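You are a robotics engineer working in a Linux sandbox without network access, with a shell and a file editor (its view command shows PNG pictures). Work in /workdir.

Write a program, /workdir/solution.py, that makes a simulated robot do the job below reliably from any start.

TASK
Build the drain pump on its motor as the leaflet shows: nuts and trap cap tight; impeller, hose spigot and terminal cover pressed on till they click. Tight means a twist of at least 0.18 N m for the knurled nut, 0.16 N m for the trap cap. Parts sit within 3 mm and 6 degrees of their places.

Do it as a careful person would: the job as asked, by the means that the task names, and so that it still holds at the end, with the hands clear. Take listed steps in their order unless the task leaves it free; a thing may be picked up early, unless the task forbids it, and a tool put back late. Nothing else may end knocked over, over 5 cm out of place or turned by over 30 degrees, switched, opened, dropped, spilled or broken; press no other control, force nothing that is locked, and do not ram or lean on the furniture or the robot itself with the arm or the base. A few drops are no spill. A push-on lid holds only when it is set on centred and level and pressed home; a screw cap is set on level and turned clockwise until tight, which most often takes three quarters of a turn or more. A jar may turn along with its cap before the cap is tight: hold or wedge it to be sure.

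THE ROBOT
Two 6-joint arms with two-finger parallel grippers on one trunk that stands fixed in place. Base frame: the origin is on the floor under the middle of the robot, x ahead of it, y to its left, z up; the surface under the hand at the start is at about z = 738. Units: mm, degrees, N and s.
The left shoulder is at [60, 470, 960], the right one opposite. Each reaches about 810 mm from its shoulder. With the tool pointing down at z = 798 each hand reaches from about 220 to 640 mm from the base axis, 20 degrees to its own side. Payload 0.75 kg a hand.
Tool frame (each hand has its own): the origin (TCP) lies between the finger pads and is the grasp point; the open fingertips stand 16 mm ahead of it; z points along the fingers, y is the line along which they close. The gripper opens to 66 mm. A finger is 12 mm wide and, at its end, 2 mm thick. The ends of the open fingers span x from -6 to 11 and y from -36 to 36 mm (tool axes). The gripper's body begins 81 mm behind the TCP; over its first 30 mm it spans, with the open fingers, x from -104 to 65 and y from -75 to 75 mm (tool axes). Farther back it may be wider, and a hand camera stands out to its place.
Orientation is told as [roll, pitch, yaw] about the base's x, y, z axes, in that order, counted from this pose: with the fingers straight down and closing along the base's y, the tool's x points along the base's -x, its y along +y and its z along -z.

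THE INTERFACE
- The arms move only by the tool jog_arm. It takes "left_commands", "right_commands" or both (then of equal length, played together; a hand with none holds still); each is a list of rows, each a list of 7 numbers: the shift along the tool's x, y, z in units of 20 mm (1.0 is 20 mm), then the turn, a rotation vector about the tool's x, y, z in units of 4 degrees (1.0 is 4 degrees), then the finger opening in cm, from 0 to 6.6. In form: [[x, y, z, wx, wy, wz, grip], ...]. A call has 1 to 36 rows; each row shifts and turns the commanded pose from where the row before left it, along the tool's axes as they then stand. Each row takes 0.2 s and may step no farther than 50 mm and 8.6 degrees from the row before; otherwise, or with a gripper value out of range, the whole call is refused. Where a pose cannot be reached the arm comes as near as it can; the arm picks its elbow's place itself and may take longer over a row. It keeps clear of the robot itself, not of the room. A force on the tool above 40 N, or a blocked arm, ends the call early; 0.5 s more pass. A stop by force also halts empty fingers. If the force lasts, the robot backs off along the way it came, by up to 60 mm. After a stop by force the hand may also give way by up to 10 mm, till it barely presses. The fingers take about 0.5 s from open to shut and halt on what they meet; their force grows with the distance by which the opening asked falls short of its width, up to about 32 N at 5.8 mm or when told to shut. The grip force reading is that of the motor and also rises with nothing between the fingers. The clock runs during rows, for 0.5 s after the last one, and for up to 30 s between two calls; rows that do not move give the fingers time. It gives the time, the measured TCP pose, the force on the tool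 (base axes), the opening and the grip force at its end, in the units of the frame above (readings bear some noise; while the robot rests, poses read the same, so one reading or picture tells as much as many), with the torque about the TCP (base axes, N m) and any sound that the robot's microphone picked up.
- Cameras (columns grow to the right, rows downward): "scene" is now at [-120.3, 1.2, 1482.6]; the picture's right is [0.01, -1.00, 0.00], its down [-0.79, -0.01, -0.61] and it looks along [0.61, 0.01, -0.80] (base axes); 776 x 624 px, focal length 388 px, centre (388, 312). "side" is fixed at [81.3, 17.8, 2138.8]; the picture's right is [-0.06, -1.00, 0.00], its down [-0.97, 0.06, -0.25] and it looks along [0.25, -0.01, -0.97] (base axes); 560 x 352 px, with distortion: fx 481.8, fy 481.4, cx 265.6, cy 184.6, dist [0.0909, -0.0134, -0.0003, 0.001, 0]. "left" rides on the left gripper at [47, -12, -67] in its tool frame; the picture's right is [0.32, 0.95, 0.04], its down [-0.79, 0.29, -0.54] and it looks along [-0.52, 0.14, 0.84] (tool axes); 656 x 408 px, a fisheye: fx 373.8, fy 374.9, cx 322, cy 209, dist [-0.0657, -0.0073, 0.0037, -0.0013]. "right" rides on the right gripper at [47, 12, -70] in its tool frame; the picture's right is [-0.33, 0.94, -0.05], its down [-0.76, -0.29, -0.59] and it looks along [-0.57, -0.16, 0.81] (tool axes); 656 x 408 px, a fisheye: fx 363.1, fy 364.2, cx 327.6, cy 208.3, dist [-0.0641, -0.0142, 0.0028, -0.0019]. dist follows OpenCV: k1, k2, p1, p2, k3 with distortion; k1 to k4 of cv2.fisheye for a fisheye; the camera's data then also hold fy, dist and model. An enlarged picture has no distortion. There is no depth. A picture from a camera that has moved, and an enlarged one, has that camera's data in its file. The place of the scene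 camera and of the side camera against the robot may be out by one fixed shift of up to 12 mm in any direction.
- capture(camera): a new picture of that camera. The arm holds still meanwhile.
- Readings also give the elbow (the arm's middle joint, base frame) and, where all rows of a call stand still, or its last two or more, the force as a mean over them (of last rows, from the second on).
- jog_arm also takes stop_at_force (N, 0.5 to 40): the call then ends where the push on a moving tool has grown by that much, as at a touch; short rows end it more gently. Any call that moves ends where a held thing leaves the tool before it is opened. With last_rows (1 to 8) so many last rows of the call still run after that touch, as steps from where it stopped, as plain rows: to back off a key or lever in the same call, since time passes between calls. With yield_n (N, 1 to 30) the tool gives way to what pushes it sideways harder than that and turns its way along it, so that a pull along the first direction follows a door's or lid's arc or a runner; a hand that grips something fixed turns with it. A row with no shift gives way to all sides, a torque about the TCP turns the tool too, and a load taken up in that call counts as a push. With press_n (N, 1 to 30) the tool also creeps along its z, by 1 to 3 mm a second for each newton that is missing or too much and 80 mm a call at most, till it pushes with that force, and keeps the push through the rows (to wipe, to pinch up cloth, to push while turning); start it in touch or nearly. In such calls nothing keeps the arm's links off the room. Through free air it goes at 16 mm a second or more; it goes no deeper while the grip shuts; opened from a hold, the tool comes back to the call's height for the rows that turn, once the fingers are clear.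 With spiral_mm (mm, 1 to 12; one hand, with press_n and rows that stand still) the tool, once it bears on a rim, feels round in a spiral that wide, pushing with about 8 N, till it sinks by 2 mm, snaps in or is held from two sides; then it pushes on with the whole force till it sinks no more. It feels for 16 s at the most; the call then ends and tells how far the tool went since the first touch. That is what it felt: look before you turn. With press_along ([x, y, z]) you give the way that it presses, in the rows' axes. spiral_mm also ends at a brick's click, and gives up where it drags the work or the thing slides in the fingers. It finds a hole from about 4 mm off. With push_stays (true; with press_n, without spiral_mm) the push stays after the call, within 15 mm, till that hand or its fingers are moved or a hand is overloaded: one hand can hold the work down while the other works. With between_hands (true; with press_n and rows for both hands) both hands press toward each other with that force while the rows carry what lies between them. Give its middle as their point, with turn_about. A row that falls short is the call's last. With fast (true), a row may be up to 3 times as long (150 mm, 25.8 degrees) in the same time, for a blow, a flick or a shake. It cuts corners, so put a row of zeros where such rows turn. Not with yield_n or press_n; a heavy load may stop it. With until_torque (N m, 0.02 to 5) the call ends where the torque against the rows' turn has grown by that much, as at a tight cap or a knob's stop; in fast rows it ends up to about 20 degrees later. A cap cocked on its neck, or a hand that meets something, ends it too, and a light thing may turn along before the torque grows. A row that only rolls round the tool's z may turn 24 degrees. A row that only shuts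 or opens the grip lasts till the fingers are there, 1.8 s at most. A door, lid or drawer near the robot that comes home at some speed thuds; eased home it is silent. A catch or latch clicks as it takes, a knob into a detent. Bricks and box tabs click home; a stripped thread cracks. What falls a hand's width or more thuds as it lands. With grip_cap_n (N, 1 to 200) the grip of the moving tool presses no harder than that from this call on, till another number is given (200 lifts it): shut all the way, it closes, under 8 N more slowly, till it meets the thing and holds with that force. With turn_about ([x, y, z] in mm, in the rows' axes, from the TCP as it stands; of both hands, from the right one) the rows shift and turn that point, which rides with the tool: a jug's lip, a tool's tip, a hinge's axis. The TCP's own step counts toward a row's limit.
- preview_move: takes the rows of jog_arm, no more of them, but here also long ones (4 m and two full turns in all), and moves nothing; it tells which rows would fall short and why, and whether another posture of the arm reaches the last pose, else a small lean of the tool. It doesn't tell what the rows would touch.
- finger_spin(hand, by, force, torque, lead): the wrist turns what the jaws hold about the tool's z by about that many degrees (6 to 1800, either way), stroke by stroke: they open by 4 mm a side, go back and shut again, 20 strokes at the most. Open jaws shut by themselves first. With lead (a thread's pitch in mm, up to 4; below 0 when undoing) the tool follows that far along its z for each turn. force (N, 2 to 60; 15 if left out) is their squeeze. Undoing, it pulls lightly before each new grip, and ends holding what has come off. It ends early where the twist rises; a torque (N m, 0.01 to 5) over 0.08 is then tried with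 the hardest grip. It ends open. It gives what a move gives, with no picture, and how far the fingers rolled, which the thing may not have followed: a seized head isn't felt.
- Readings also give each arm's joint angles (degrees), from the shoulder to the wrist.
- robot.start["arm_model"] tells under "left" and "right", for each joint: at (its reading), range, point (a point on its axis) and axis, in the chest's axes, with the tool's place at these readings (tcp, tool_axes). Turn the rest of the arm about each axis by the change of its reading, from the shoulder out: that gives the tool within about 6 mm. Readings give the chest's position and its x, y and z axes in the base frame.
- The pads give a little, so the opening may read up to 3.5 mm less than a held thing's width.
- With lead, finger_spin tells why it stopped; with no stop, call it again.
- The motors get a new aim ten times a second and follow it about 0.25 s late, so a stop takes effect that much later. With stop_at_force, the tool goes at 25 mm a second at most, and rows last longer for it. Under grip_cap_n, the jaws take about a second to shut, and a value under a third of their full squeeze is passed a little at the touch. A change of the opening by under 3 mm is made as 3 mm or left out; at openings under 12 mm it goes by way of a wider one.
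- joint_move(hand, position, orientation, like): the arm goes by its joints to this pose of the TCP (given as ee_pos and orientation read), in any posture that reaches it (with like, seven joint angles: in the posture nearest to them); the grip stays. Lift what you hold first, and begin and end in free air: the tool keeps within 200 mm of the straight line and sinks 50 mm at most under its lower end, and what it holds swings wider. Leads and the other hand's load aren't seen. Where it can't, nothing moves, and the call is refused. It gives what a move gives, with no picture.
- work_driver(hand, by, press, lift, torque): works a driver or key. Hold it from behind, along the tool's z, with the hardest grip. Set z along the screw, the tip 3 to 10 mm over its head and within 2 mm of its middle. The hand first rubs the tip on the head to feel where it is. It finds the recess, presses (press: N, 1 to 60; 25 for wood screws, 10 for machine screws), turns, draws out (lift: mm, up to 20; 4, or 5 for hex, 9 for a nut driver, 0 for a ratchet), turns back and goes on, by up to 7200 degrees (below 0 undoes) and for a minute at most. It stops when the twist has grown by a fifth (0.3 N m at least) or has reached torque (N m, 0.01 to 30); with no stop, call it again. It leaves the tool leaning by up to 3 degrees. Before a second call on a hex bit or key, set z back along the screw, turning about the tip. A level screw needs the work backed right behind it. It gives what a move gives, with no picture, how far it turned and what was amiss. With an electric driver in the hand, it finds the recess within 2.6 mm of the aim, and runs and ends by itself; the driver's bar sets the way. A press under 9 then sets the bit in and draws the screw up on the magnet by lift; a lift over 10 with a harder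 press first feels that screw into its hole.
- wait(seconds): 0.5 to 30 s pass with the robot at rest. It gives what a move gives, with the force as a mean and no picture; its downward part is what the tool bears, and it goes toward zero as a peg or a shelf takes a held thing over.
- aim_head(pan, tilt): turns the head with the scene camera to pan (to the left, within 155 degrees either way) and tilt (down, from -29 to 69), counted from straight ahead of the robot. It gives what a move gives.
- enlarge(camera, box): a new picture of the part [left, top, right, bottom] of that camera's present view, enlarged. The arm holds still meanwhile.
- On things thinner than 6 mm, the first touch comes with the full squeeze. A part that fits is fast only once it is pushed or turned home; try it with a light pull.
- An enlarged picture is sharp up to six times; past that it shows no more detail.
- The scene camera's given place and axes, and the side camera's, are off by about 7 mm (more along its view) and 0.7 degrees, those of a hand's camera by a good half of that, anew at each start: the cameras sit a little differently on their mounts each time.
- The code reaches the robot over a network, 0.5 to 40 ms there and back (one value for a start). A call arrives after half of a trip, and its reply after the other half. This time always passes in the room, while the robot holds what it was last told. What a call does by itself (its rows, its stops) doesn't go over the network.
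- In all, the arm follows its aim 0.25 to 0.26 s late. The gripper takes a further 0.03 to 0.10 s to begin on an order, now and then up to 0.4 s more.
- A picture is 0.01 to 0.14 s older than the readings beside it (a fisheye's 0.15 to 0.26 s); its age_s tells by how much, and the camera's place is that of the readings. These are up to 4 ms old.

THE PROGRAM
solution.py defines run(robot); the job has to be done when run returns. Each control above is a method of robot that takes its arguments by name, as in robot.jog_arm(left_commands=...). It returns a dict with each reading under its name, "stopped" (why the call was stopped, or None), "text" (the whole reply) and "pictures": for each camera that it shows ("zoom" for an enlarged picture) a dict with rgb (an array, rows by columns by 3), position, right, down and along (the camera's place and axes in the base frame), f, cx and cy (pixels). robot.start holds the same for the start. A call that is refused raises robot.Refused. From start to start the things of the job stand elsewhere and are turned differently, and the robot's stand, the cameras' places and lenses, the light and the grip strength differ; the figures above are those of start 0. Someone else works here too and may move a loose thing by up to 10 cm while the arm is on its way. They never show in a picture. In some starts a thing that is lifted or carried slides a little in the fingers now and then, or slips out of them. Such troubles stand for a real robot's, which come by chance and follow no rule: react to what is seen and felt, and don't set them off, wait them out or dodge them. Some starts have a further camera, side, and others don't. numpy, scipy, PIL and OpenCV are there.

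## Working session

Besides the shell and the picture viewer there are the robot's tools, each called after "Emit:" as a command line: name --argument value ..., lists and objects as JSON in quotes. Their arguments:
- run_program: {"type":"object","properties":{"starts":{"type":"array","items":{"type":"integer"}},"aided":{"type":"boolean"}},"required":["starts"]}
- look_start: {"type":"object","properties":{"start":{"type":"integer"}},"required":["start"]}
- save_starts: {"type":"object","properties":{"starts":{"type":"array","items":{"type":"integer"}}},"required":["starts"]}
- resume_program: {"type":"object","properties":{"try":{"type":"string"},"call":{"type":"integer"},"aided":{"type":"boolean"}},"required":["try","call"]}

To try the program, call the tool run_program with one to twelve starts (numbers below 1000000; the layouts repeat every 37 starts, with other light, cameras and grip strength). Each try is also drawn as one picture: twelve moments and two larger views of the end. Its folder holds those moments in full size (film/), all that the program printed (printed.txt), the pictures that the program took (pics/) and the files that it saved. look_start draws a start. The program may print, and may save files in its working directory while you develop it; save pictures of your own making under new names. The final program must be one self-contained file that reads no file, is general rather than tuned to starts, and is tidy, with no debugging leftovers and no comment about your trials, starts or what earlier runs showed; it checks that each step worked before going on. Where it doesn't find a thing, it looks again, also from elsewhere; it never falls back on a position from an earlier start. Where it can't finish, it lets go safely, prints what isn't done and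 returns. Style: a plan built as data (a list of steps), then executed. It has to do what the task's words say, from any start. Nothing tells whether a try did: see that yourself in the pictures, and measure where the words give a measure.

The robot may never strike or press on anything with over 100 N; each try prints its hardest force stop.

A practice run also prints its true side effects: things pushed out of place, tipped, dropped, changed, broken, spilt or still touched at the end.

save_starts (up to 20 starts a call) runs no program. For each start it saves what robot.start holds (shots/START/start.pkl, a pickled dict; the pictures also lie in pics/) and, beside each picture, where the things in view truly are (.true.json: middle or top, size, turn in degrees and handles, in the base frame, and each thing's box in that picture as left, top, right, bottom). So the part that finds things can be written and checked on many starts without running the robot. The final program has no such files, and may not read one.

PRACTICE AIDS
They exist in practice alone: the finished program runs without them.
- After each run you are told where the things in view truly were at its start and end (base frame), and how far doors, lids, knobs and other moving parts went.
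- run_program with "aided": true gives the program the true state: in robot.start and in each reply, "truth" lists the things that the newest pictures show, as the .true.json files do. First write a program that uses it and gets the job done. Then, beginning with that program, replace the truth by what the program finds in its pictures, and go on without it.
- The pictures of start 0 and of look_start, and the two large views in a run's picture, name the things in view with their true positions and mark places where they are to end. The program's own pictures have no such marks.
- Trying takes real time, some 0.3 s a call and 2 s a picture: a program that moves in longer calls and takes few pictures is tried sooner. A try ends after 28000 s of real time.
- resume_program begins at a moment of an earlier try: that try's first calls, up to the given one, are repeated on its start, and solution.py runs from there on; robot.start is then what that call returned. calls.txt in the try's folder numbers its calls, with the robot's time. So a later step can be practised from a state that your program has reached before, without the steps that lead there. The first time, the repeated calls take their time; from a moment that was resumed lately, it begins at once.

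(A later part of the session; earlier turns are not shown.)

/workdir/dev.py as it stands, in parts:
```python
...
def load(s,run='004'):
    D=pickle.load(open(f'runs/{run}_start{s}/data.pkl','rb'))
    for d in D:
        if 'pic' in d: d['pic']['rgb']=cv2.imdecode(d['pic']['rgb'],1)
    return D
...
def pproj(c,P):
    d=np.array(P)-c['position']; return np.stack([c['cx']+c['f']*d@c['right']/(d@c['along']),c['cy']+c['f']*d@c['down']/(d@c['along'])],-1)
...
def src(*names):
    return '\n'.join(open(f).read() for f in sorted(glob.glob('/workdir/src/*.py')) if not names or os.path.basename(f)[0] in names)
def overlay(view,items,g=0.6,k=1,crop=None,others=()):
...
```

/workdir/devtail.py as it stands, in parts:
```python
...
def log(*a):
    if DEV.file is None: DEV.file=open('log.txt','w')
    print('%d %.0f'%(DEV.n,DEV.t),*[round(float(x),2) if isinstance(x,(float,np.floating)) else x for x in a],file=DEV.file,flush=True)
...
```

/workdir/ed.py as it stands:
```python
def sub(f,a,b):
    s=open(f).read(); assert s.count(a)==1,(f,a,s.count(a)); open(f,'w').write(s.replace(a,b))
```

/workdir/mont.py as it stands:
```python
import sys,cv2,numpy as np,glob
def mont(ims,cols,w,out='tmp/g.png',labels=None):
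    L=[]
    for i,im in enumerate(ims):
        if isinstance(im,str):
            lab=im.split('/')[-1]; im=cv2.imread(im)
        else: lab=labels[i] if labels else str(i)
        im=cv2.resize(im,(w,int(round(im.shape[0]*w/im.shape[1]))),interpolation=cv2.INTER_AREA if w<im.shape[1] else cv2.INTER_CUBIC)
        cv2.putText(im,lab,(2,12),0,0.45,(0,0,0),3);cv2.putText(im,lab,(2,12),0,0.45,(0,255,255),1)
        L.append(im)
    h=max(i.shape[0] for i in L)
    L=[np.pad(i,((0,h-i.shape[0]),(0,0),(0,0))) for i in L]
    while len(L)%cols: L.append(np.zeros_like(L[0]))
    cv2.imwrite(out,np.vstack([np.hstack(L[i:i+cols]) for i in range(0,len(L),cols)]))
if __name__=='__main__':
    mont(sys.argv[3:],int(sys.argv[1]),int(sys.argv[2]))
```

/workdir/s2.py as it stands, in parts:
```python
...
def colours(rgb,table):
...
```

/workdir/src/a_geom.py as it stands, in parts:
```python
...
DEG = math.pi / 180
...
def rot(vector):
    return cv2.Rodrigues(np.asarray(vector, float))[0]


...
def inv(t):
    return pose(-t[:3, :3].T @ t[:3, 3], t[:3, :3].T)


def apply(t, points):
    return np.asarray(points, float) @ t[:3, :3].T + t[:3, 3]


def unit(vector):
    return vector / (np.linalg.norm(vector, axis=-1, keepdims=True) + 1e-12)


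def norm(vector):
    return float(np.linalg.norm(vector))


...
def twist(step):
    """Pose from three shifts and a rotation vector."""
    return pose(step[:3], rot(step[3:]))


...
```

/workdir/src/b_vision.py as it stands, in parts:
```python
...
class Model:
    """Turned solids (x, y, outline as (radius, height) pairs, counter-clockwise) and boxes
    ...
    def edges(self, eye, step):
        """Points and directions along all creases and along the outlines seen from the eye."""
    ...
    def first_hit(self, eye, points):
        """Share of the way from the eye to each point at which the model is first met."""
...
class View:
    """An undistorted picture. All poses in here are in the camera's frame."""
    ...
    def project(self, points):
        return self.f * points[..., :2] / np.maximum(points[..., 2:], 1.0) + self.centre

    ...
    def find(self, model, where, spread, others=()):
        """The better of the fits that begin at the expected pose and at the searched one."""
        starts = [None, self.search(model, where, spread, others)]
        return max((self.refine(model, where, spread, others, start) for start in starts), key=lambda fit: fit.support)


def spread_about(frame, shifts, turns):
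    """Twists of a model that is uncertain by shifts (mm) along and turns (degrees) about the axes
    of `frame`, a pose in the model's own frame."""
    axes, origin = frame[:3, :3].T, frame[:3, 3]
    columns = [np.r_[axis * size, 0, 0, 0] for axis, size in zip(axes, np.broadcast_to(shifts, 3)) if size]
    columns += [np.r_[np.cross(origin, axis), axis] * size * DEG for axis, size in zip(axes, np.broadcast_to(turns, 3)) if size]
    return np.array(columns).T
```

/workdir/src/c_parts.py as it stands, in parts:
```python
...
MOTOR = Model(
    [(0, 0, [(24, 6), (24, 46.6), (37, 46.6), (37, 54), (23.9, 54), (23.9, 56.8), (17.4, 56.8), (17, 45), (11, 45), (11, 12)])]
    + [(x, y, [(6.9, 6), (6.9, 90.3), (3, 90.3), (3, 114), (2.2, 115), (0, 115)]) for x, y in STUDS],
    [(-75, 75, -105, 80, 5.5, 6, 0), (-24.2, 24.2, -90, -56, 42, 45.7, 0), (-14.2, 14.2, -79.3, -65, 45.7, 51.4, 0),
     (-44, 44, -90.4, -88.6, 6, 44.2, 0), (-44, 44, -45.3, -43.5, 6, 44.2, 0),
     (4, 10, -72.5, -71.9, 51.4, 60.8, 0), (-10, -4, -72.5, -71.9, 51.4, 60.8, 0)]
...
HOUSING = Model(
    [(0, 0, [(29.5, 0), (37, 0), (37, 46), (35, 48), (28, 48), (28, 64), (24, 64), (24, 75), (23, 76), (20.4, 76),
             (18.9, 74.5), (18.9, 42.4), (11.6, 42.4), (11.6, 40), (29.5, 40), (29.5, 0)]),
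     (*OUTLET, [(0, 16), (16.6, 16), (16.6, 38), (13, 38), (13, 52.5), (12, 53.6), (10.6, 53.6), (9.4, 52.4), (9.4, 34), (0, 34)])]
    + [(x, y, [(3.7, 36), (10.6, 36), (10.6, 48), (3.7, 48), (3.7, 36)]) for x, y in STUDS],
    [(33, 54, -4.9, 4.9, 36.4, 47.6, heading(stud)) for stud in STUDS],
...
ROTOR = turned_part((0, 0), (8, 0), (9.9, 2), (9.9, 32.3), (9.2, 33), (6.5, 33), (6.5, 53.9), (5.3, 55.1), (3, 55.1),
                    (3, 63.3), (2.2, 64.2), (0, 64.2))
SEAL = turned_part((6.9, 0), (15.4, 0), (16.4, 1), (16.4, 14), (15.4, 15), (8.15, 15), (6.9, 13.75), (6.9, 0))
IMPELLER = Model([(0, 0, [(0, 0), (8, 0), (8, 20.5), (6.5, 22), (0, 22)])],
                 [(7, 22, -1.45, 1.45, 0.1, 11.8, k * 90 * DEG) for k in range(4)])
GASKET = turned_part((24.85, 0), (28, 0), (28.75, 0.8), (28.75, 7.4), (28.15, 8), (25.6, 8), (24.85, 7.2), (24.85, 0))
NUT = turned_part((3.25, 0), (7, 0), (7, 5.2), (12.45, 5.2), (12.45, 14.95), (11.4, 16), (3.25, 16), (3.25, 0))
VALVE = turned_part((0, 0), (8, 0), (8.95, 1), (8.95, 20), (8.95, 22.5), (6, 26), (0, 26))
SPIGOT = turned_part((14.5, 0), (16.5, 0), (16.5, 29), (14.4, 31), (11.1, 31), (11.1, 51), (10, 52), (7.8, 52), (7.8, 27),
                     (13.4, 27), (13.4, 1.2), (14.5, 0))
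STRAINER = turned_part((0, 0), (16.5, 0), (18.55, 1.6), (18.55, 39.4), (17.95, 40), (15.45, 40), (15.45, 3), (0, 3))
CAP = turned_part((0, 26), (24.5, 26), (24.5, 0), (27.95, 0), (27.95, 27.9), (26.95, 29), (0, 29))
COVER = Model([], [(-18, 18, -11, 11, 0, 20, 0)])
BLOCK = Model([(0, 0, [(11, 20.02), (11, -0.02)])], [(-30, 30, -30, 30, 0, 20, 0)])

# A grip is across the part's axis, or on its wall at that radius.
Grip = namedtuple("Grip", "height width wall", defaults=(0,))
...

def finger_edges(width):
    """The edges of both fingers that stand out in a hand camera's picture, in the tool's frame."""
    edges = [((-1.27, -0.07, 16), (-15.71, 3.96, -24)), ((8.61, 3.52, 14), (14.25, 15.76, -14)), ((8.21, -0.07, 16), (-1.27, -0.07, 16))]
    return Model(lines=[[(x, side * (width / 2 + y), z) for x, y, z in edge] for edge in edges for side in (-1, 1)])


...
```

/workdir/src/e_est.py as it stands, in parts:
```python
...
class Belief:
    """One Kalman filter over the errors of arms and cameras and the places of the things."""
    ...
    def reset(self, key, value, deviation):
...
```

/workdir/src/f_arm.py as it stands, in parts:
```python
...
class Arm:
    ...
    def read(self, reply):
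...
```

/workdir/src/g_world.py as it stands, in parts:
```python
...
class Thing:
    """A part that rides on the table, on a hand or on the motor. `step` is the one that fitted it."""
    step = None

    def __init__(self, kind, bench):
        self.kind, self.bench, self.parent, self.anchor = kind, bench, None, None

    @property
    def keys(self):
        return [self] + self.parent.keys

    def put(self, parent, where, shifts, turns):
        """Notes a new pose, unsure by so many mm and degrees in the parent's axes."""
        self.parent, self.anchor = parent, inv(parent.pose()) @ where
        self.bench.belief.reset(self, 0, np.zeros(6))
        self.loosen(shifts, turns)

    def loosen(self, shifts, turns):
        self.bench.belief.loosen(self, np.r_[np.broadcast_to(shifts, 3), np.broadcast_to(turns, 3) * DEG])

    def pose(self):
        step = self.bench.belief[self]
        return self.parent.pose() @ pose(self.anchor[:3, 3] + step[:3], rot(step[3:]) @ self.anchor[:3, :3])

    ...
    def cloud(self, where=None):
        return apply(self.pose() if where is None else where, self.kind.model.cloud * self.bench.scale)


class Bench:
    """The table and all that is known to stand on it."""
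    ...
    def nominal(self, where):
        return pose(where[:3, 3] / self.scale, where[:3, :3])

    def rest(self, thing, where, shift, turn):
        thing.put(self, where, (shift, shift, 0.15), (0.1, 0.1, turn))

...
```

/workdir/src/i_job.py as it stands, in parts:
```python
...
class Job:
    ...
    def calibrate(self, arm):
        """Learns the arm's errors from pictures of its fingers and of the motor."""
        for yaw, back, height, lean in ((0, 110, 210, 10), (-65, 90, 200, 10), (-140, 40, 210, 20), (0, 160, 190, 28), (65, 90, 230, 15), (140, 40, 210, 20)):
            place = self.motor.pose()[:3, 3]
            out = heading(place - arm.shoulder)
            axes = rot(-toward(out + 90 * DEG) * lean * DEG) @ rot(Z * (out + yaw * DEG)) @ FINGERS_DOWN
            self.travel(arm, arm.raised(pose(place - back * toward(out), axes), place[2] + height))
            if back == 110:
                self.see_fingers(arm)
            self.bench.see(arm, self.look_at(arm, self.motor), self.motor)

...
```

View /workdir/tmp/g.png

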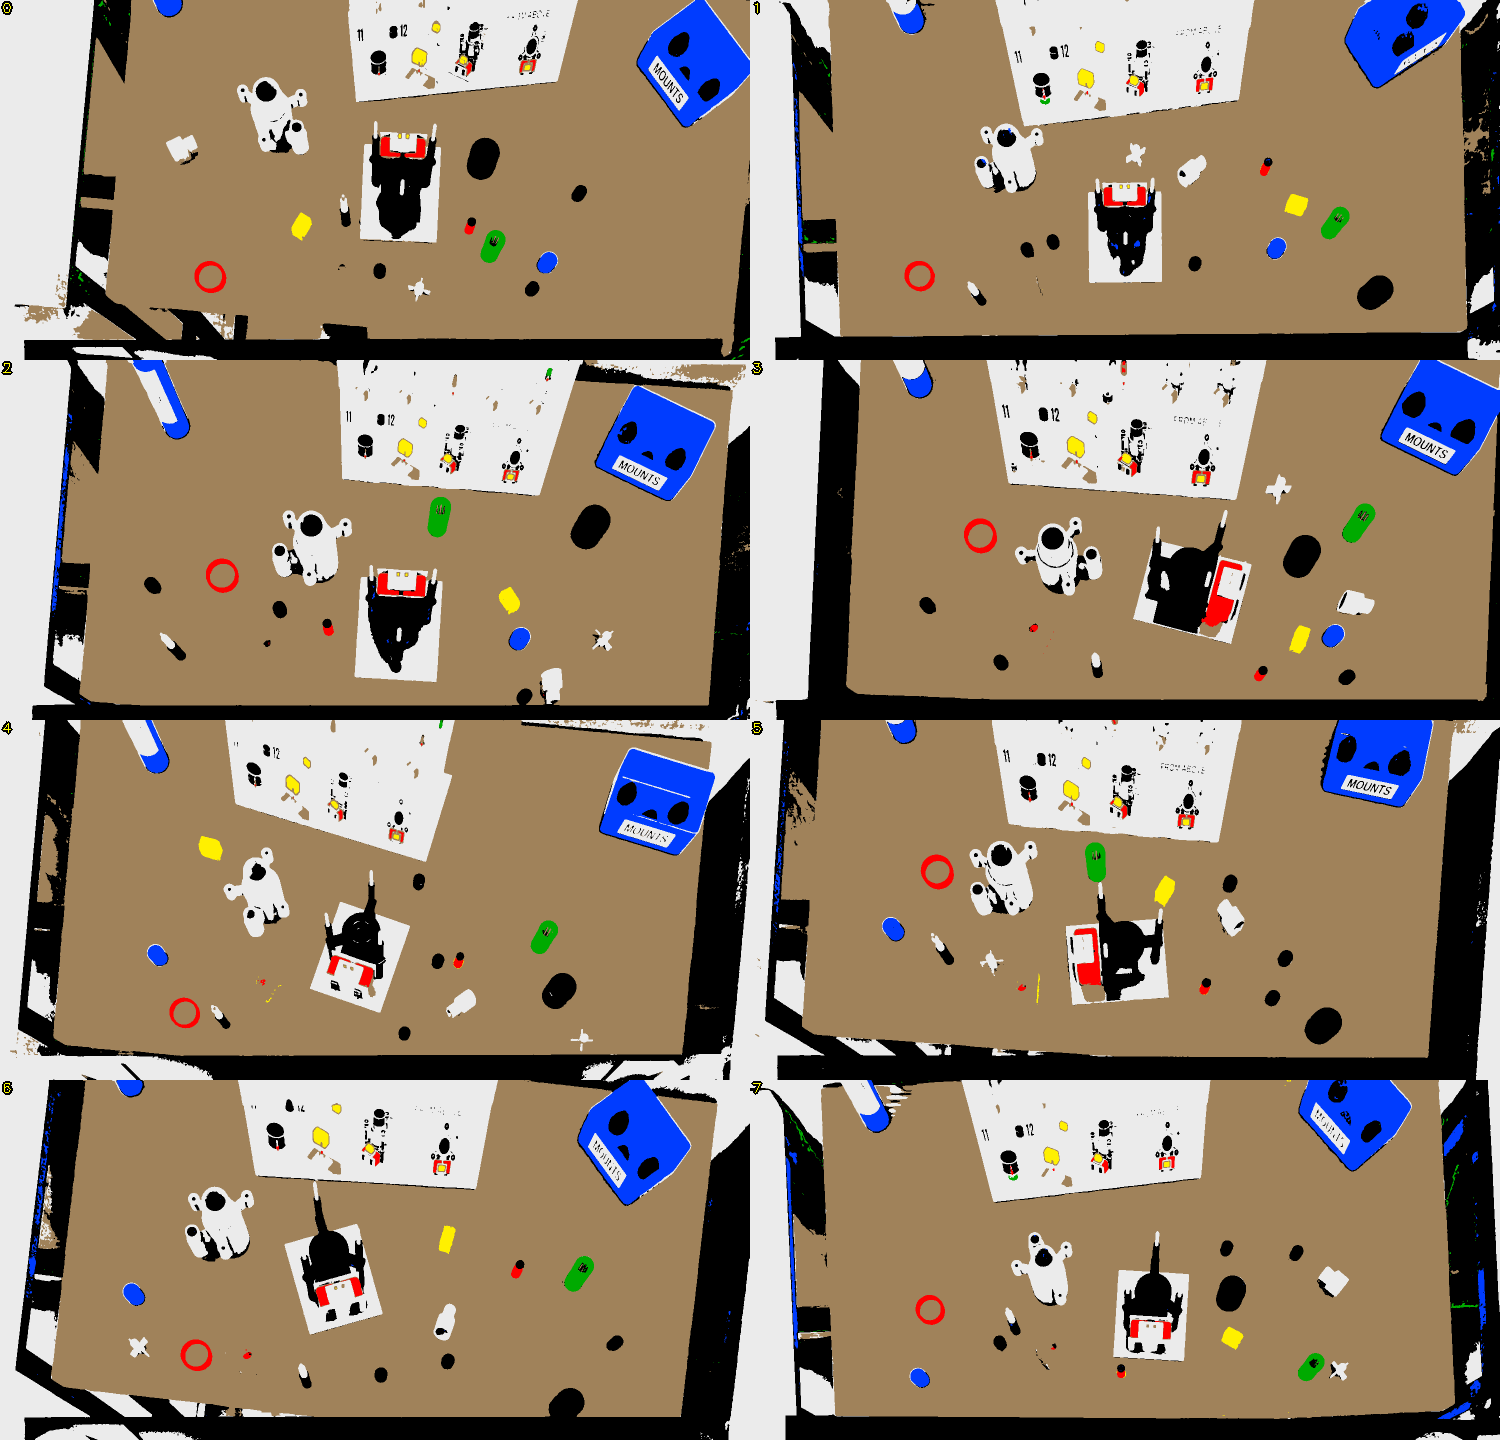

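```bash
cd /workdir && python - <<'E'
from ed import sub
f='src/c_parts.py'
s=open(f).read()
a=s.index('# A grip is across'); b=s.index('def finger_edges')
s=s[:a]+'''WOOD, BLACK, PALE, BLUE, GREEN, RED, YELLOW, UNSEEN = range(8)
# A grip is across the part's axis, or on its wall at that radius.
Grip = namedtuple("Grip", "height width wall", defaults=(0,))
# paint: a colour, then (colour, normal, offset) for what lies beyond a plane;
# postures: (tilt, spin) in degrees in which it can lie, the usual one first;
# period: the turn in degrees after which it fits again, 0 for any turn;
# pinch: the grip to fit the part with; waist: the grip to carry it with; squeeze in N
Kind = namedtuple("Kind", "name model paint postures period pinch waist squeeze", defaults=(None, None, 0))
UP, SIDE, OVER = (0, 0), (90, 0), (180, 0)
KINDS = {kind.name: kind for kind in [
    Kind("motor", MOTOR, [BLACK, (RED, -Y, 46), (PALE, -Z, -6.1)], [UP], 360),
    Kind("housing", HOUSING, [PALE], [UP], 360, Grip(72, 48), Grip(73, 48), 30),
    Kind("magnet rotor", ROTOR, [BLACK, (PALE, Z, 33.1)], [UP, SIDE], 0, Grip(50, 13), Grip(28, 20), 20),
    Kind("shaft seal", SEAL, [BLUE], [UP, SIDE], 0, Grip(13, 33), Grip(11, 33), 8),
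    Kind("impeller", IMPELLER, [PALE], [UP, (90, 45), (135, 45)], 0, Grip(19.5, 16), Grip(20, 16), 30),
    Kind("gasket ring", GASKET, [RED], [UP], 0, Grip(5, 4, 26.8), Grip(4.5, 4, 26.8), 8),
    Kind("knurled nut", NUT, [BLACK], [UP, SIDE, OVER], 0, Grip(12.5, 25), Grip(12.5, 25), 30),
    Kind("check valve", VALVE, [RED, (BLACK, Z, 20)], [UP, SIDE, OVER], 0, Grip(22, 18), Grip(16, 18), 12),
    Kind("hose spigot", SPIGOT, [PALE], [SIDE, UP, OVER], 0, Grip(40, 22), Grip(21, 33), 30),
    Kind("coin strainer", STRAINER, [GREEN], [UP, SIDE, OVER], 0, Grip(36, 37), Grip(28, 37), 12),
    Kind("trap cap", CAP, [BLACK], [UP, SIDE, OVER], 0, Grip(16, 56), Grip(16, 56), 25),
    Kind("terminal cover", COVER, [YELLOW], [UP, SIDE, (90, 90), OVER], 180, Grip(14, 22), Grip(12, 22), 25),
    Kind("rotor block", BLOCK, [WOOD], [UP, SIDE], 90),
]}


'''+s[b:]
open(f,'w').write(s)
sub(f,'''COVER = Model([], [(-18, 18, -11, 11, 0, 20, 0)])''','''COVER = Model([], [(-18, 18, -11, 11, 0, 20, 0), (-14.7, 14.7, -7.7, 7.7, 0, 3, 0)])''')
E
cat > src/g_xfind.py <<'E'


# ---------------------------------------------------------------- finding things

class Head:
    """The scene camera."""
    keys = ["head"]

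    def __init__(self, robot, belief):
        self.robot, self.belief, self.told = robot, belief, None
        belief.reset("head", 0, np.r_[8, 8, 11, [0.7 * DEG] * 3])

    def camera(self):
        return self.told @ twist(self.belief["head"])

    def look(self):
        """One picture of the whole table, put together from enlarged ones."""
        self.robot.aim_head(pan=0, tilt=53)
        self.robot.wait(seconds=0.5)
        picture = self.robot.capture(camera="scene")["pictures"]["scene"]
        whole = View(picture)
        self.told, (width, height) = whole.told, whole.size // 3 + 3
        bottom = int(min(whole.project(apply(inv(whole.told), (170, 0, 738)))[1], whole.size[1]))
        boxes = [[int(left), int(top), int(left + width), int(top + height)] for left in np.linspace(0, whole.size[0] - width, 3)
                 for top in (max(bottom - 1.5 * height, 0), bottom - height)]
        return stitched(picture, boxes[0][1], bottom, [self.robot.enlarge(camera="scene", box=box)["pictures"]["zoom"] for box in boxes])


def stitched(picture, top, bottom, tiles):
    """Those rows of the picture at three times its size, with the tiles laid over it."""
    result = dict(picture, f=3 * picture["f"], cx=3 * picture["cx"], cy=3 * (picture["cy"] - top),
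                  rgb=cv2.resize(picture["rgb"][top:bottom], None, fx=3, fy=3))
    for tile in tiles:
        k = result["f"] / tile["f"]
        move = [[k, 0, result["cx"] - 0.5 - k * (tile["cx"] - 0.5)], [0, k, result["cy"] - 0.5 - k * (tile["cy"] - 0.5)]]
        cv2.warpAffine(tile["rgb"], np.array(move), result["rgb"].shape[1::-1], result["rgb"], borderMode=cv2.BORDER_TRANSPARENT)
    return View(result)


class Chart:
    """A picture's colours laid out on the table's plane, a cell to a millimetre."""
    CORNER, SIZE = np.array([150, -780]), (780, 1560)

    def __init__(self, bench, view, camera):
        self.bench, self.view, self.camera, self.eye = bench, view, camera, camera[:3, 3]
        cells = np.dstack([*np.indices(self.SIZE, np.float32) + self.CORNER[:, None, None], np.full(self.SIZE, bench.top)]).astype(np.float32)
        seen = cv2.transform(cells, inv(camera)[:3])
        pixels = view.project(seen).astype(np.float32)
        clear = (cv2.remap(view.free, pixels, None, cv2.INTER_NEAREST) > 0) & (seen[..., 2] < 2.2 * (self.eye[2] - bench.top))
        clear &= cells[..., 0] + (self.eye[0] - cells[..., 0]) * (835 - bench.top) / (self.eye[2] - bench.top) > 178
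        r, g, b = np.log(cv2.GaussianBlur(cv2.remap(view.rgb, pixels, None, cv2.INTER_LINEAR).astype(np.float32), (0, 0), 0.8) + 8).transpose(2, 0, 1)
        redness, warmth, light = r - g, (r + g) / 2 - b, np.maximum(r, g)
        middle = clear & (warmth > 0.15) & (np.abs(cells[..., 0] - 470) < 230) & (np.abs(cells[..., 1]) < 600)
        middle[0, 0] = True
        red, warm = np.median(redness[middle]), np.median(warmth[middle])
        plain = (middle & (np.abs(redness - red) < 0.12) & (np.abs(warmth - warm) < 0.2)).astype(np.float32)
        self.light = light - (cv2.blur(light * plain, (201, 201)) + 0.01 * np.median(light[middle])) / (cv2.blur(plain, (201, 201)) + 0.01)
        self.colours = np.select(
            [~clear, (b - r > 0.5) & (b - g > 0.22), (redness < -0.27) & (g - b > 0.12), redness > max(0.5, red + 0.27),
             (self.light < -0.75) & (warmth < 0.75 * warm) | (self.light < -1.3), warmth < 0.55 * warm, (warmth > warm + 0.45) & (self.light > -0.6)],
            [UNSEEN, BLUE, GREEN, RED, BLACK, PALE, YELLOW], WOOD).astype(np.uint8)
        self.wood = self.colours == WOOD
        wide = cv2.morphologyEx(np.uint8(self.colours == BLACK), cv2.MORPH_OPEN, np.ones((1, 161)))
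        self.colours[wide > 0] = UNSEEN

    def cell(self, points):
        """The cells in front of which these points appear."""
        rays = points - self.eye
        return np.round(self.eye[:2] + rays[..., :2] * (self.bench.top - self.eye[2]) / rays[..., 2:] - self.CORNER).astype(np.int32)

    def cover(self, thing):
        cv2.fillConvexPoly(self.colours, cv2.convexHull(self.cell(thing.cloud())[:, ::-1].copy()), UNSEEN)

    def blobs(self, kind, count):
        """The cells that look most like the middle of such a thing, with wood all round it."""
        size = int(1.3 * kind.model.radius + 0.35 * kind.model.height)
        if kind.paint == [WOOD]:
            slope = np.hypot(cv2.Sobel(self.light, -1, 1, 0), cv2.Sobel(self.light, -1, 0, 1))
            inner = np.clip(slope - np.percentile(slope[self.wood], 97), 0, 0.3) * 10 * cv2.erode(np.uint8(self.colours == WOOD), np.ones((13, 13)))
        else:
            inner = np.isin(self.colours, kind.paint[:1] + [colour for colour, *_ in kind.paint[1:]])
        filled = np.float32((self.colours != WOOD) & (self.colours != UNSEEN))
        merit = cv2.blur(np.float32(inner), (size, size)) - 0.8 * cv2.blur(filled, (3 * size, 3 * size))
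        for _ in range(count):
            _, best, _, at = cv2.minMaxLoc(merit)
            if best > 0.03:
                yield np.array(at[::-1])
            cv2.circle(merit, at, int(1.2 * size), -1, -1)

    def placed(self, kind, cell, axes):
        """The pose with these axes in which the thing rests on the table and appears at that cell."""
        middle = axes[:, 2] * kind.model.height * self.bench.scale / 2
        height = middle[2] - (kind.model.cloud @ axes[2]).min() * self.bench.scale
        ray = np.r_[cell + self.CORNER, self.bench.top] - self.eye
        return pose(self.eye + ray * (1 + height / ray[2]) - middle, axes)

    def match(self, kind, cell, axes, riders):
        """Slides the thing's painted outline round a cell. Gives the best likeness and the pose there."""
        size = math.hypot(kind.model.radius, kind.model.height / 2)
        step = int(size / 42) + 1
        half, play = int((1.25 * size + 9) / step), int((8 + 0.3 * size) / step)
        grid = (np.indices((2 * half + 1,) * 2).reshape(2, -1).T - half) * step + cell + self.CORNER
        where = self.placed(kind, cell, axes)
        nearest, paint = np.full(len(grid), np.inf), np.full(len(grid), WOOD)
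        for part, offset in [(kind, np.eye(4))] + riders:
            eye, points = (apply(inv(where @ offset), p) / self.bench.scale for p in (self.eye, np.c_[grid, 0 * paint + self.bench.top]))
            share = part.model.first_hit(eye, points)
            hit = np.flatnonzero(share < nearest)
            nearest[hit], paint[hit] = share[hit], part.paint[0]
            for colour, normal, beyond in part.paint[1:]:
                paint[hit[(eye + share[hit, None] * (points[hit] - eye)) @ normal > beyond]] = colour
        paint = paint.reshape(2 * half + 1, -1)
        rim = np.abs(cv2.distanceTransform(np.uint8(paint == WOOD), cv2.DIST_L2, 3) - 3.5) < 2.1
        rows, columns = (np.clip(at + step * np.arange(-half - play, half + play + 1), 0, most - 1) for at, most in zip(cell, self.SIZE))
        patch = self.colours[np.ix_(rows, columns)]
        layers = [(np.select([patch == WOOD, patch == UNSEEN], [0, -0.1], -0.8), rim / rim.sum())]
        layers += [(np.select([patch == WOOD, patch == UNSEEN, patch == colour], [0, 0.55, 1], 0.45), (paint == colour) / (paint != WOOD).sum())
                   for colour in np.unique(paint)[1:]]
        _, best, _, at = cv2.minMaxLoc(sum(cv2.matchTemplate(np.float32(seen), np.float32(shape), cv2.TM_CCORR) for seen, shape in layers))
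        return best, self.placed(kind, cell + step * (np.array(at[::-1]) - play), axes)

    def sighting(self, kind, cell, riders=()):
        """The likeness and the pose of such a thing near that cell, by its colours and then by its edges."""
        guesses = []
        for rank, (tilt, spin) in enumerate(kind.postures):
            full = 360 if tilt % 180 else kind.period or (90 if kind.model.lines else 1)
            turns = [rot(Z * yaw * DEG) @ rot(Y * tilt * DEG) @ rot(Z * spin * DEG) for yaw in range(0, full, 15)]
            if kind.paint == [WOOD]:
                guesses += [(0.6, self.placed(kind, cell, axes), rank, 11) for axes in turns[:12]]
            else:
                guesses += [(*guess, rank, 2.5) for guess in sorted((self.match(kind, cell, axes, list(riders)) for axes in turns), key=lambda guess: -guess[0])[:3]]
        least, results = max(0.5, max(guess[0] for guess in guesses) - 0.12), [(-math.inf, 0.0, None)]
        for likeness, where, rank, shift in guesses:
            if likeness > least:
                spread = spread_about(pose(Z * kind.model.height / 2, where[:3, :3].T), (shift, shift, 0), (0, 0, 6))
                start = self.bench.nominal(inv(self.camera) @ where)
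                fit = self.view.find(kind.model, start, np.c_[spread, np.r_[inv(start)[:3, 3] * self.bench.doubt, 0, 0, 0]])
                found = self.camera @ fit.pose
                where = self.placed(kind, self.cell(apply(found, Z * kind.model.height / 2)), found[:3, :3])
                results.append((likeness + (fit.support - 0.3) * (fit.count / 150) ** 0.4 - 0.03 * bool(rank), likeness + fit.support, where))
        return max(results, key=lambda result: result[0])[1:]

    def clutter(self):
        """Points on the large things that stand on the table and are no part of the job."""
        wood = cv2.morphologyEx(np.uint8(self.wood), cv2.MORPH_OPEN, np.ones((25, 25)))
        table = cv2.erode(cv2.fillConvexPoly(0 * wood, cv2.convexHull(cv2.findNonZero(wood)), 1), np.ones((61, 61)), borderValue=0)
        bulk = cv2.morphologyEx(np.uint8((self.colours != WOOD) & (self.colours != UNSEEN)), cv2.MORPH_CLOSE, np.ones((9, 9)))
        bulk = cv2.morphologyEx(bulk, cv2.MORPH_OPEN, np.ones((31, 31))) & (cv2.blur(np.float32(self.colours == BLACK), (31, 31)) < 0.5)
        points = [np.zeros((0, 3))]
        for cell in np.argwhere((bulk & table)[::8, ::8]) * 8:
            foot = cell + self.CORNER
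            way, far = unit(foot - self.eye[:2]), norm(foot - self.eye[:2])
            ray = tuple(np.clip(cell + np.outer(np.arange(-40, 500, 10), way), 0, np.subtract(self.SIZE, 1)).astype(int).T)
            if foot[0] > 480 and wood[ray][:4].any() and abs(foot[1]) < 680:
                length = 10 * np.argmax(np.r_[wood[ray][4:], 1])
                points.append([(*foot, z) for z in self.bench.top + np.arange(0, (self.eye[2] - self.bench.top) * length / (far + length) + 1, 14)])
        return np.vstack(points)
E
python - <<'E'
from ed import sub
sub('src/g_world.py','''    def pose(self):
        return pose(Z * self.top)
''','''    @property
    def doubt(self):
        """How unsure the size of a thing in a picture is, as a share."""
        return self.belief.deviation("bench")[0] + 0.01

    def pose(self):
        return pose(Z * self.top)
''')
sub('src/e_est.py','''    def loosen(self''','''    def deviation(self, key):
        return np.sqrt(self.covariance.diagonal()[self.slots[key]])

    def loosen(self''')
E
cat > s3.py <<'E'
from dev import *
import time,sys
exec(src(*'abcdefg'))
def show(*a): pass
L=[]
for s in [int(a) for a in sys.argv[1:]] or (0,1,2,3,4,5,7,9):
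    D=load(s); T={}
    for d in D:
        for t in d.get('truth') or []: T[t['name'],tuple(t['centre'])]=t
    T=list(T.values()); p=D[0]['pic']; t0=time.time()
    bot=int(pproj(p,(170,0,738))[1]); view=stitched(p,max(bot-315,0),bot,[d['pic'] for d in D if d['tag']=='tile'])
    B=Belief(); b=Bench(B); h=Head(None,B); h.told=view.told
    ch=Chart(b,view,h.camera()); out=[]
    for kind in KINDS.values():
        n=3 if kind.model is NUT else 1
        S=sorted([ch.sighting(kind,c) for c in ch.blobs(kind,n+2)],key=lambda r:-r[0])
        for sc,W in S[:n]:
            if W is None: out.append(kind.name+' MISSING'); continue
            th=Thing(kind,b); b.rest(th,W,25,6); b.things.append(th); ch.cover(th)
            e=min(norm((th.middle()-t['centre'])[:2]) for t in T if t['name'].replace('pump ','')==kind.name)
            out.append('%s %.2f/%.2f e%.0f t%.0f'%(kind.name.split()[-1][:5],sc,S[n][0] if len(S)>n else 0,e,math.acos(np.clip(W[2,2],-1,1))/DEG))
    cl=ch.clutter()
    print(s,'%.1fs'%(time.time()-t0),len(cl),'; '.join(out))
    im=overlay(view,[(t.kind.model,b.nominal(inv(h.camera())@t.pose())) for t in b.things],1)
    for u in view.project(apply(inv(h.camera()),cl)): cv2.circle(im,(int(u[0]),int(u[1])),2,(0,0,255),-1)
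    L.append(im)
mont(L,2,800)
E
python s3.py
```

```text
0 6.3s 5228 motor 1.52/0.00 e7 t0; housing MISSING; rotor 0.79/0.00 e311 t90; seal 1.65/0.00 e3 t0; impel 1.00/0.83 e415 t90; ring 1.80/0.00 e6 t0; nut 1.80/1.28 e4 t0; nut 1.79/1.28 e2 t0; nut 1.77/1.28 e4 t0; valve 1.63/1.13 e4 t0; spigo 1.48/0.82 e8 t90; strai 1.66/0.00 e4 t0; cap 1.83/0.89 e5 t0; cover 1.68/0.00 e6 t0; block 1.47/0.88 e5 t0
1 6.3s 7125 motor MISSING; housing MISSING; rotor 0.73/0.00 e349 t90; seal 1.75/0.00 e19 t0; impel 0.92/0.85 e108 t135; ring 1.82/0.00 e19 t0; nut 1.77/1.24 e18 t0; nut 1.73/1.24 e20 t0; nut 1.70/1.24 e19 t0; valve 1.52/0.98 e22 t0; spigo 0.92/0.82 e213 t90; strai 1.72/1.36 e19 t0; cap 1.72/1.06 e18 t0; cover 1.68/0.00 e20 t0; block 1.34/0.99 e16 t90
2 6.5s 6033 motor 1.34/0.00 e11 t0; housi 1.32/0.00 e16 t0; magnet rotor MISSING; seal 1.38/0.00 e9 t0; impel 1.05/0.85 e601 t90; ring 1.46/0.00 e5 t0; nut 1.78/1.25 e5 t0; nut 1.78/1.25 e6 t0; nut 1.68/1.25 e9 t0; valve 1.65/1.09 e5 t0; spigo 1.37/0.90 e10 t90; strai 1.57/1.32 e6 t0; cap 1.54/0.00 e14 t90; cover 1.52/0.00 e8 t90; block 1.36/0.98 e4 t0
3 6.3s 6905 motor 1.36/0.00 e11 t0; housing MISSING; magnet rotor MISSING; seal 1.43/0.88 e19 t0; impel 1.62/0.99 e18 t0; ring 1.55/0.00 e9 t0; nut 1.77/1.08 e7 t0; nut 1.77/1.08 e7 t0; nut 1.76/1.08 e20 t0; valve 1.65/0.00 e14 t0; spigo 1.49/1.10 e20 t90; strai 1.65/1.43 e20 t0; cap 1.63/0.00 e17 t0; cover 1.63/0.00 e16 t0; block 1.37/0.86 e8 t0
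4 6.5s 5964 motor MISSING; housing MISSING; rotor 0.64/0.00 e906 t90; seal 1.69/0.00 e7 t0; impel 0.87/0.79 e495 t90; ring 1.83/0.00 e7 t0; nut 1.71/0.66 e9 t0; nut 1.68/0.66 e8 t0; nut 1.67/0.66 e8 t0; valve 1.60/0.00 e9 t0; spigo 1.54/0.82 e8 t90; strai 1.63/0.00 e9 t0; cap 1.71/0.00 e9 t0; cover 1.69/0.00 e8 t0; block 1.36/0.85 e6 t0
5 6.8s 7071 motor MISSING; housing MISSING; magnet rotor MISSING; seal 1.61/0.00 e12 t0; impel 0.89/0.88 e475 t135; ring 1.65/0.00 e13 t0; nut 1.82/1.42 e9 t0; nut 1.81/1.42 e11 t0; nut 1.79/1.42 e9 t0; valve 1.74/1.11 e9 t0; spigo 1.51/0.96 e11 t90; strai 1.66/1.32 e12 t0; cap 1.81/0.00 e8 t0; cover 1.61/0.00 e11 t0; block 1.42/0.94 e10 t0
7 6.2s 7156 motor MISSING; housing MISSING; magnet rotor MISSING; seal 1.73/0.00 e11 t0; impel 1.67/0.88 e9 t0; ring 1.81/0.00 e8 t0; nut 1.82/1.30 e7 t0; nut 1.78/1.30 e6 t0; nut 1.73/1.30 e9 t0; valve 1.60/1.02 e8 t0; spigo 1.71/0.84 e8 t90; strai 1.78/1.41 e8 t0; cap 1.62/0.00 e6 t0; cover 1.75/0.00 e8 t0; block 1.47/1.44 e8 t0
9 6.0s 6475 motor MISSING; housing MISSING; magnet rotor MISSING; seal 1.76/0.00 e15 t0; impel 1.00/0.82 e167 t135; ring 1.53/0.00 e16 t0; nut 1.67/1.32 e15 t0; nut 1.62/1.32 e11 t0; nut 1.60/1.32 e12 t0; valve 1.51/0.97 e11 t0; spigo 0.97/0.84 e356 t90; strai 1.64/0.00 e7 t0; cap 1.70/0.85 e10 t0; cover 1.69/0.00 e10 t90; block 1.42/0.89 e12 t0
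```

```bash
cd /workdir && python - <<'E'
from ed import sub
f='src/g_xfind.py'
sub(f,'''        filled = np.float32((self.colours != WOOD) & (self.colours != UNSEEN))
        merit = cv2.blur(np.float32(inner), (size, size)) - 0.8 * cv2.blur(filled, (3 * size, 3 * size))
''','''        inner = inner * cv2.morphologyEx(np.uint8(self.colours != WOOD), cv2.MORPH_TOPHAT, np.ones((int(1.5 * size) + 20,) * 2))
        merit = cv2.blur(np.float32(inner), (size, size)) * cv2.blur(np.float32(self.wood), (2 * size + 50,) * 2) ** 2
''')
sub(f,"best > 0.03","best > 0.02")
sub('s3.py','n+2','n+5')
E
python s3.py
```

```text
0 10.4s 5199 motor 1.53/0.00 e7 t0; housi 1.46/0.00 e21 t0; rotor 0.74/0.72 e462 t90; seal 1.65/0.00 e3 t0; impel 1.63/1.00 e4 t0; ring 1.80/0.00 e6 t0; nut 1.79/1.22 e2 t0; nut 1.77/1.22 e4 t0; nut 1.28/1.22 e123 t90; valve 1.63/0.00 e4 t0; spigo 1.48/0.83 e8 t90; strai 1.66/0.00 e4 t0; cap 1.83/1.21 e5 t0; cover 1.68/0.00 e6 t0
1 10.4s 6680 motor 1.57/0.00 e12 t0; housi 1.46/0.00 e29 t0; rotor 1.53/0.68 e16 t0; seal 1.75/0.00 e19 t0; impel 1.66/0.92 e22 t0; ring 1.82/0.00 e19 t0; nut 1.77/1.24 e18 t0; nut 1.73/1.24 e20 t0; nut 1.70/1.24 e19 t0; valve 1.52/0.00 e22 t0; spigo 1.74/0.86 e21 t90; strai 1.71/1.39 e19 t0; cap 1.72/1.13 e18 t0; cover 1.68/0.00 e20 t0
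2 10.7s 6220 motor 1.34/0.00 e11 t0; housi 1.31/0.00 e16 t0; rotor 1.53/0.86 e4 t0; seal 1.38/0.00 e9 t0; impel 1.34/1.07 e13 t0; ring 1.46/0.00 e5 t0; nut 1.78/1.14 e5 t0; nut 1.78/1.14 e6 t0; nut 1.19/1.14 e103 t0; valve 0.68/0.00 e548 t90; spigo 1.37/0.90 e10 t90; strai 1.57/1.32 e6 t0; cap 1.54/0.00 e14 t90; cover 1.52/0.00 e8 t90
3 10.4s 6844 motor 1.37/0.00 e11 t0; housi 1.37/0.70 e8 t0; rotor 1.66/0.82 e9 t0; seal 1.42/0.00 e19 t0; impel 1.62/1.02 e18 t0; ring 1.55/0.00 e9 t0; nut 1.77/1.19 e7 t0; nut 1.77/1.19 e7 t0; nut 1.76/1.19 e20 t0; valve 1.65/0.00 e14 t0; spigo 1.50/1.10 e20 t90; strai 1.65/1.43 e20 t0; cap 1.63/0.00 e17 t0; cover 1.63/0.00 e16 t0
4 10.6s 5964 motor 1.57/0.00 e19 t0; housi 1.61/0.00 e21 t0; rotor 1.54/0.67 e6 t0; seal 1.69/1.29 e7 t0; impel 1.00/0.87 e1087 t90; ring 1.83/0.00 e7 t0; nut 1.71/1.14 e9 t0; nut 1.68/1.14 e8 t0; nut 1.67/1.14 e8 t0; valve 1.60/0.00 e9 t0; spigo 1.54/1.00 e8 t90; strai 1.63/0.00 e9 t0; cap 1.71/0.00 e9 t0; cover 1.69/0.00 e8 t0
5 10.8s 6603 motor 1.41/0.00 e22 t0; housi 1.42/0.00 e27 t0; rotor 1.53/0.70 e11 t0; seal 1.61/0.00 e12 t0; impel 1.41/0.96 e10 t0; ring 1.65/0.00 e13 t0; nut 1.82/1.21 e9 t0; nut 1.81/1.21 e11 t0; nut 1.79/1.21 e9 t0; valve 1.74/0.00 e9 t0; spigo 1.68/1.04 e11 t90; strai 1.66/1.26 e12 t0; cap 1.81/0.00 e8 t0; cover 1.61/0.00 e11 t0
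7 11.0s 6764 motor 1.01/0.00 e4 t0; housi 1.51/0.00 e23 t0; rotor 1.58/0.82 e6 t0; seal 1.73/1.44 e11 t0; impel 1.67/1.04 e9 t0; ring 1.81/0.00 e8 t0; nut 1.82/1.43 e7 t0; nut 1.78/1.43 e6 t0; nut 1.73/1.43 e9 t0; valve 1.60/0.87 e8 t0; spigo 1.71/1.09 e8 t90; strai 1.78/1.41 e8 t0; cap 1.62/0.00 e6 t0; cover 1.75/0.00 e8 t0
9 10.6s 7066 motor 1.40/0.00 e15 t0; housi 1.49/0.00 e28 t0; rotor 0.72/0.00 e34 t0; seal 1.76/0.00 e15 t0; impel 1.38/1.00 e6 t0; ring 1.53/0.00 e16 t0; nut 1.62/0.85 e11 t0; nut 1.60/0.85 e12 t0; nut 1.32/0.85 e52 t90; valve 1.50/0.00 e11 t0; spigo 1.59/0.97 e10 t90; strai 1.64/0.00 e7 t0; cap 1.70/0.59 e10 t0; cover 1.69/0.00 e10 t90
```

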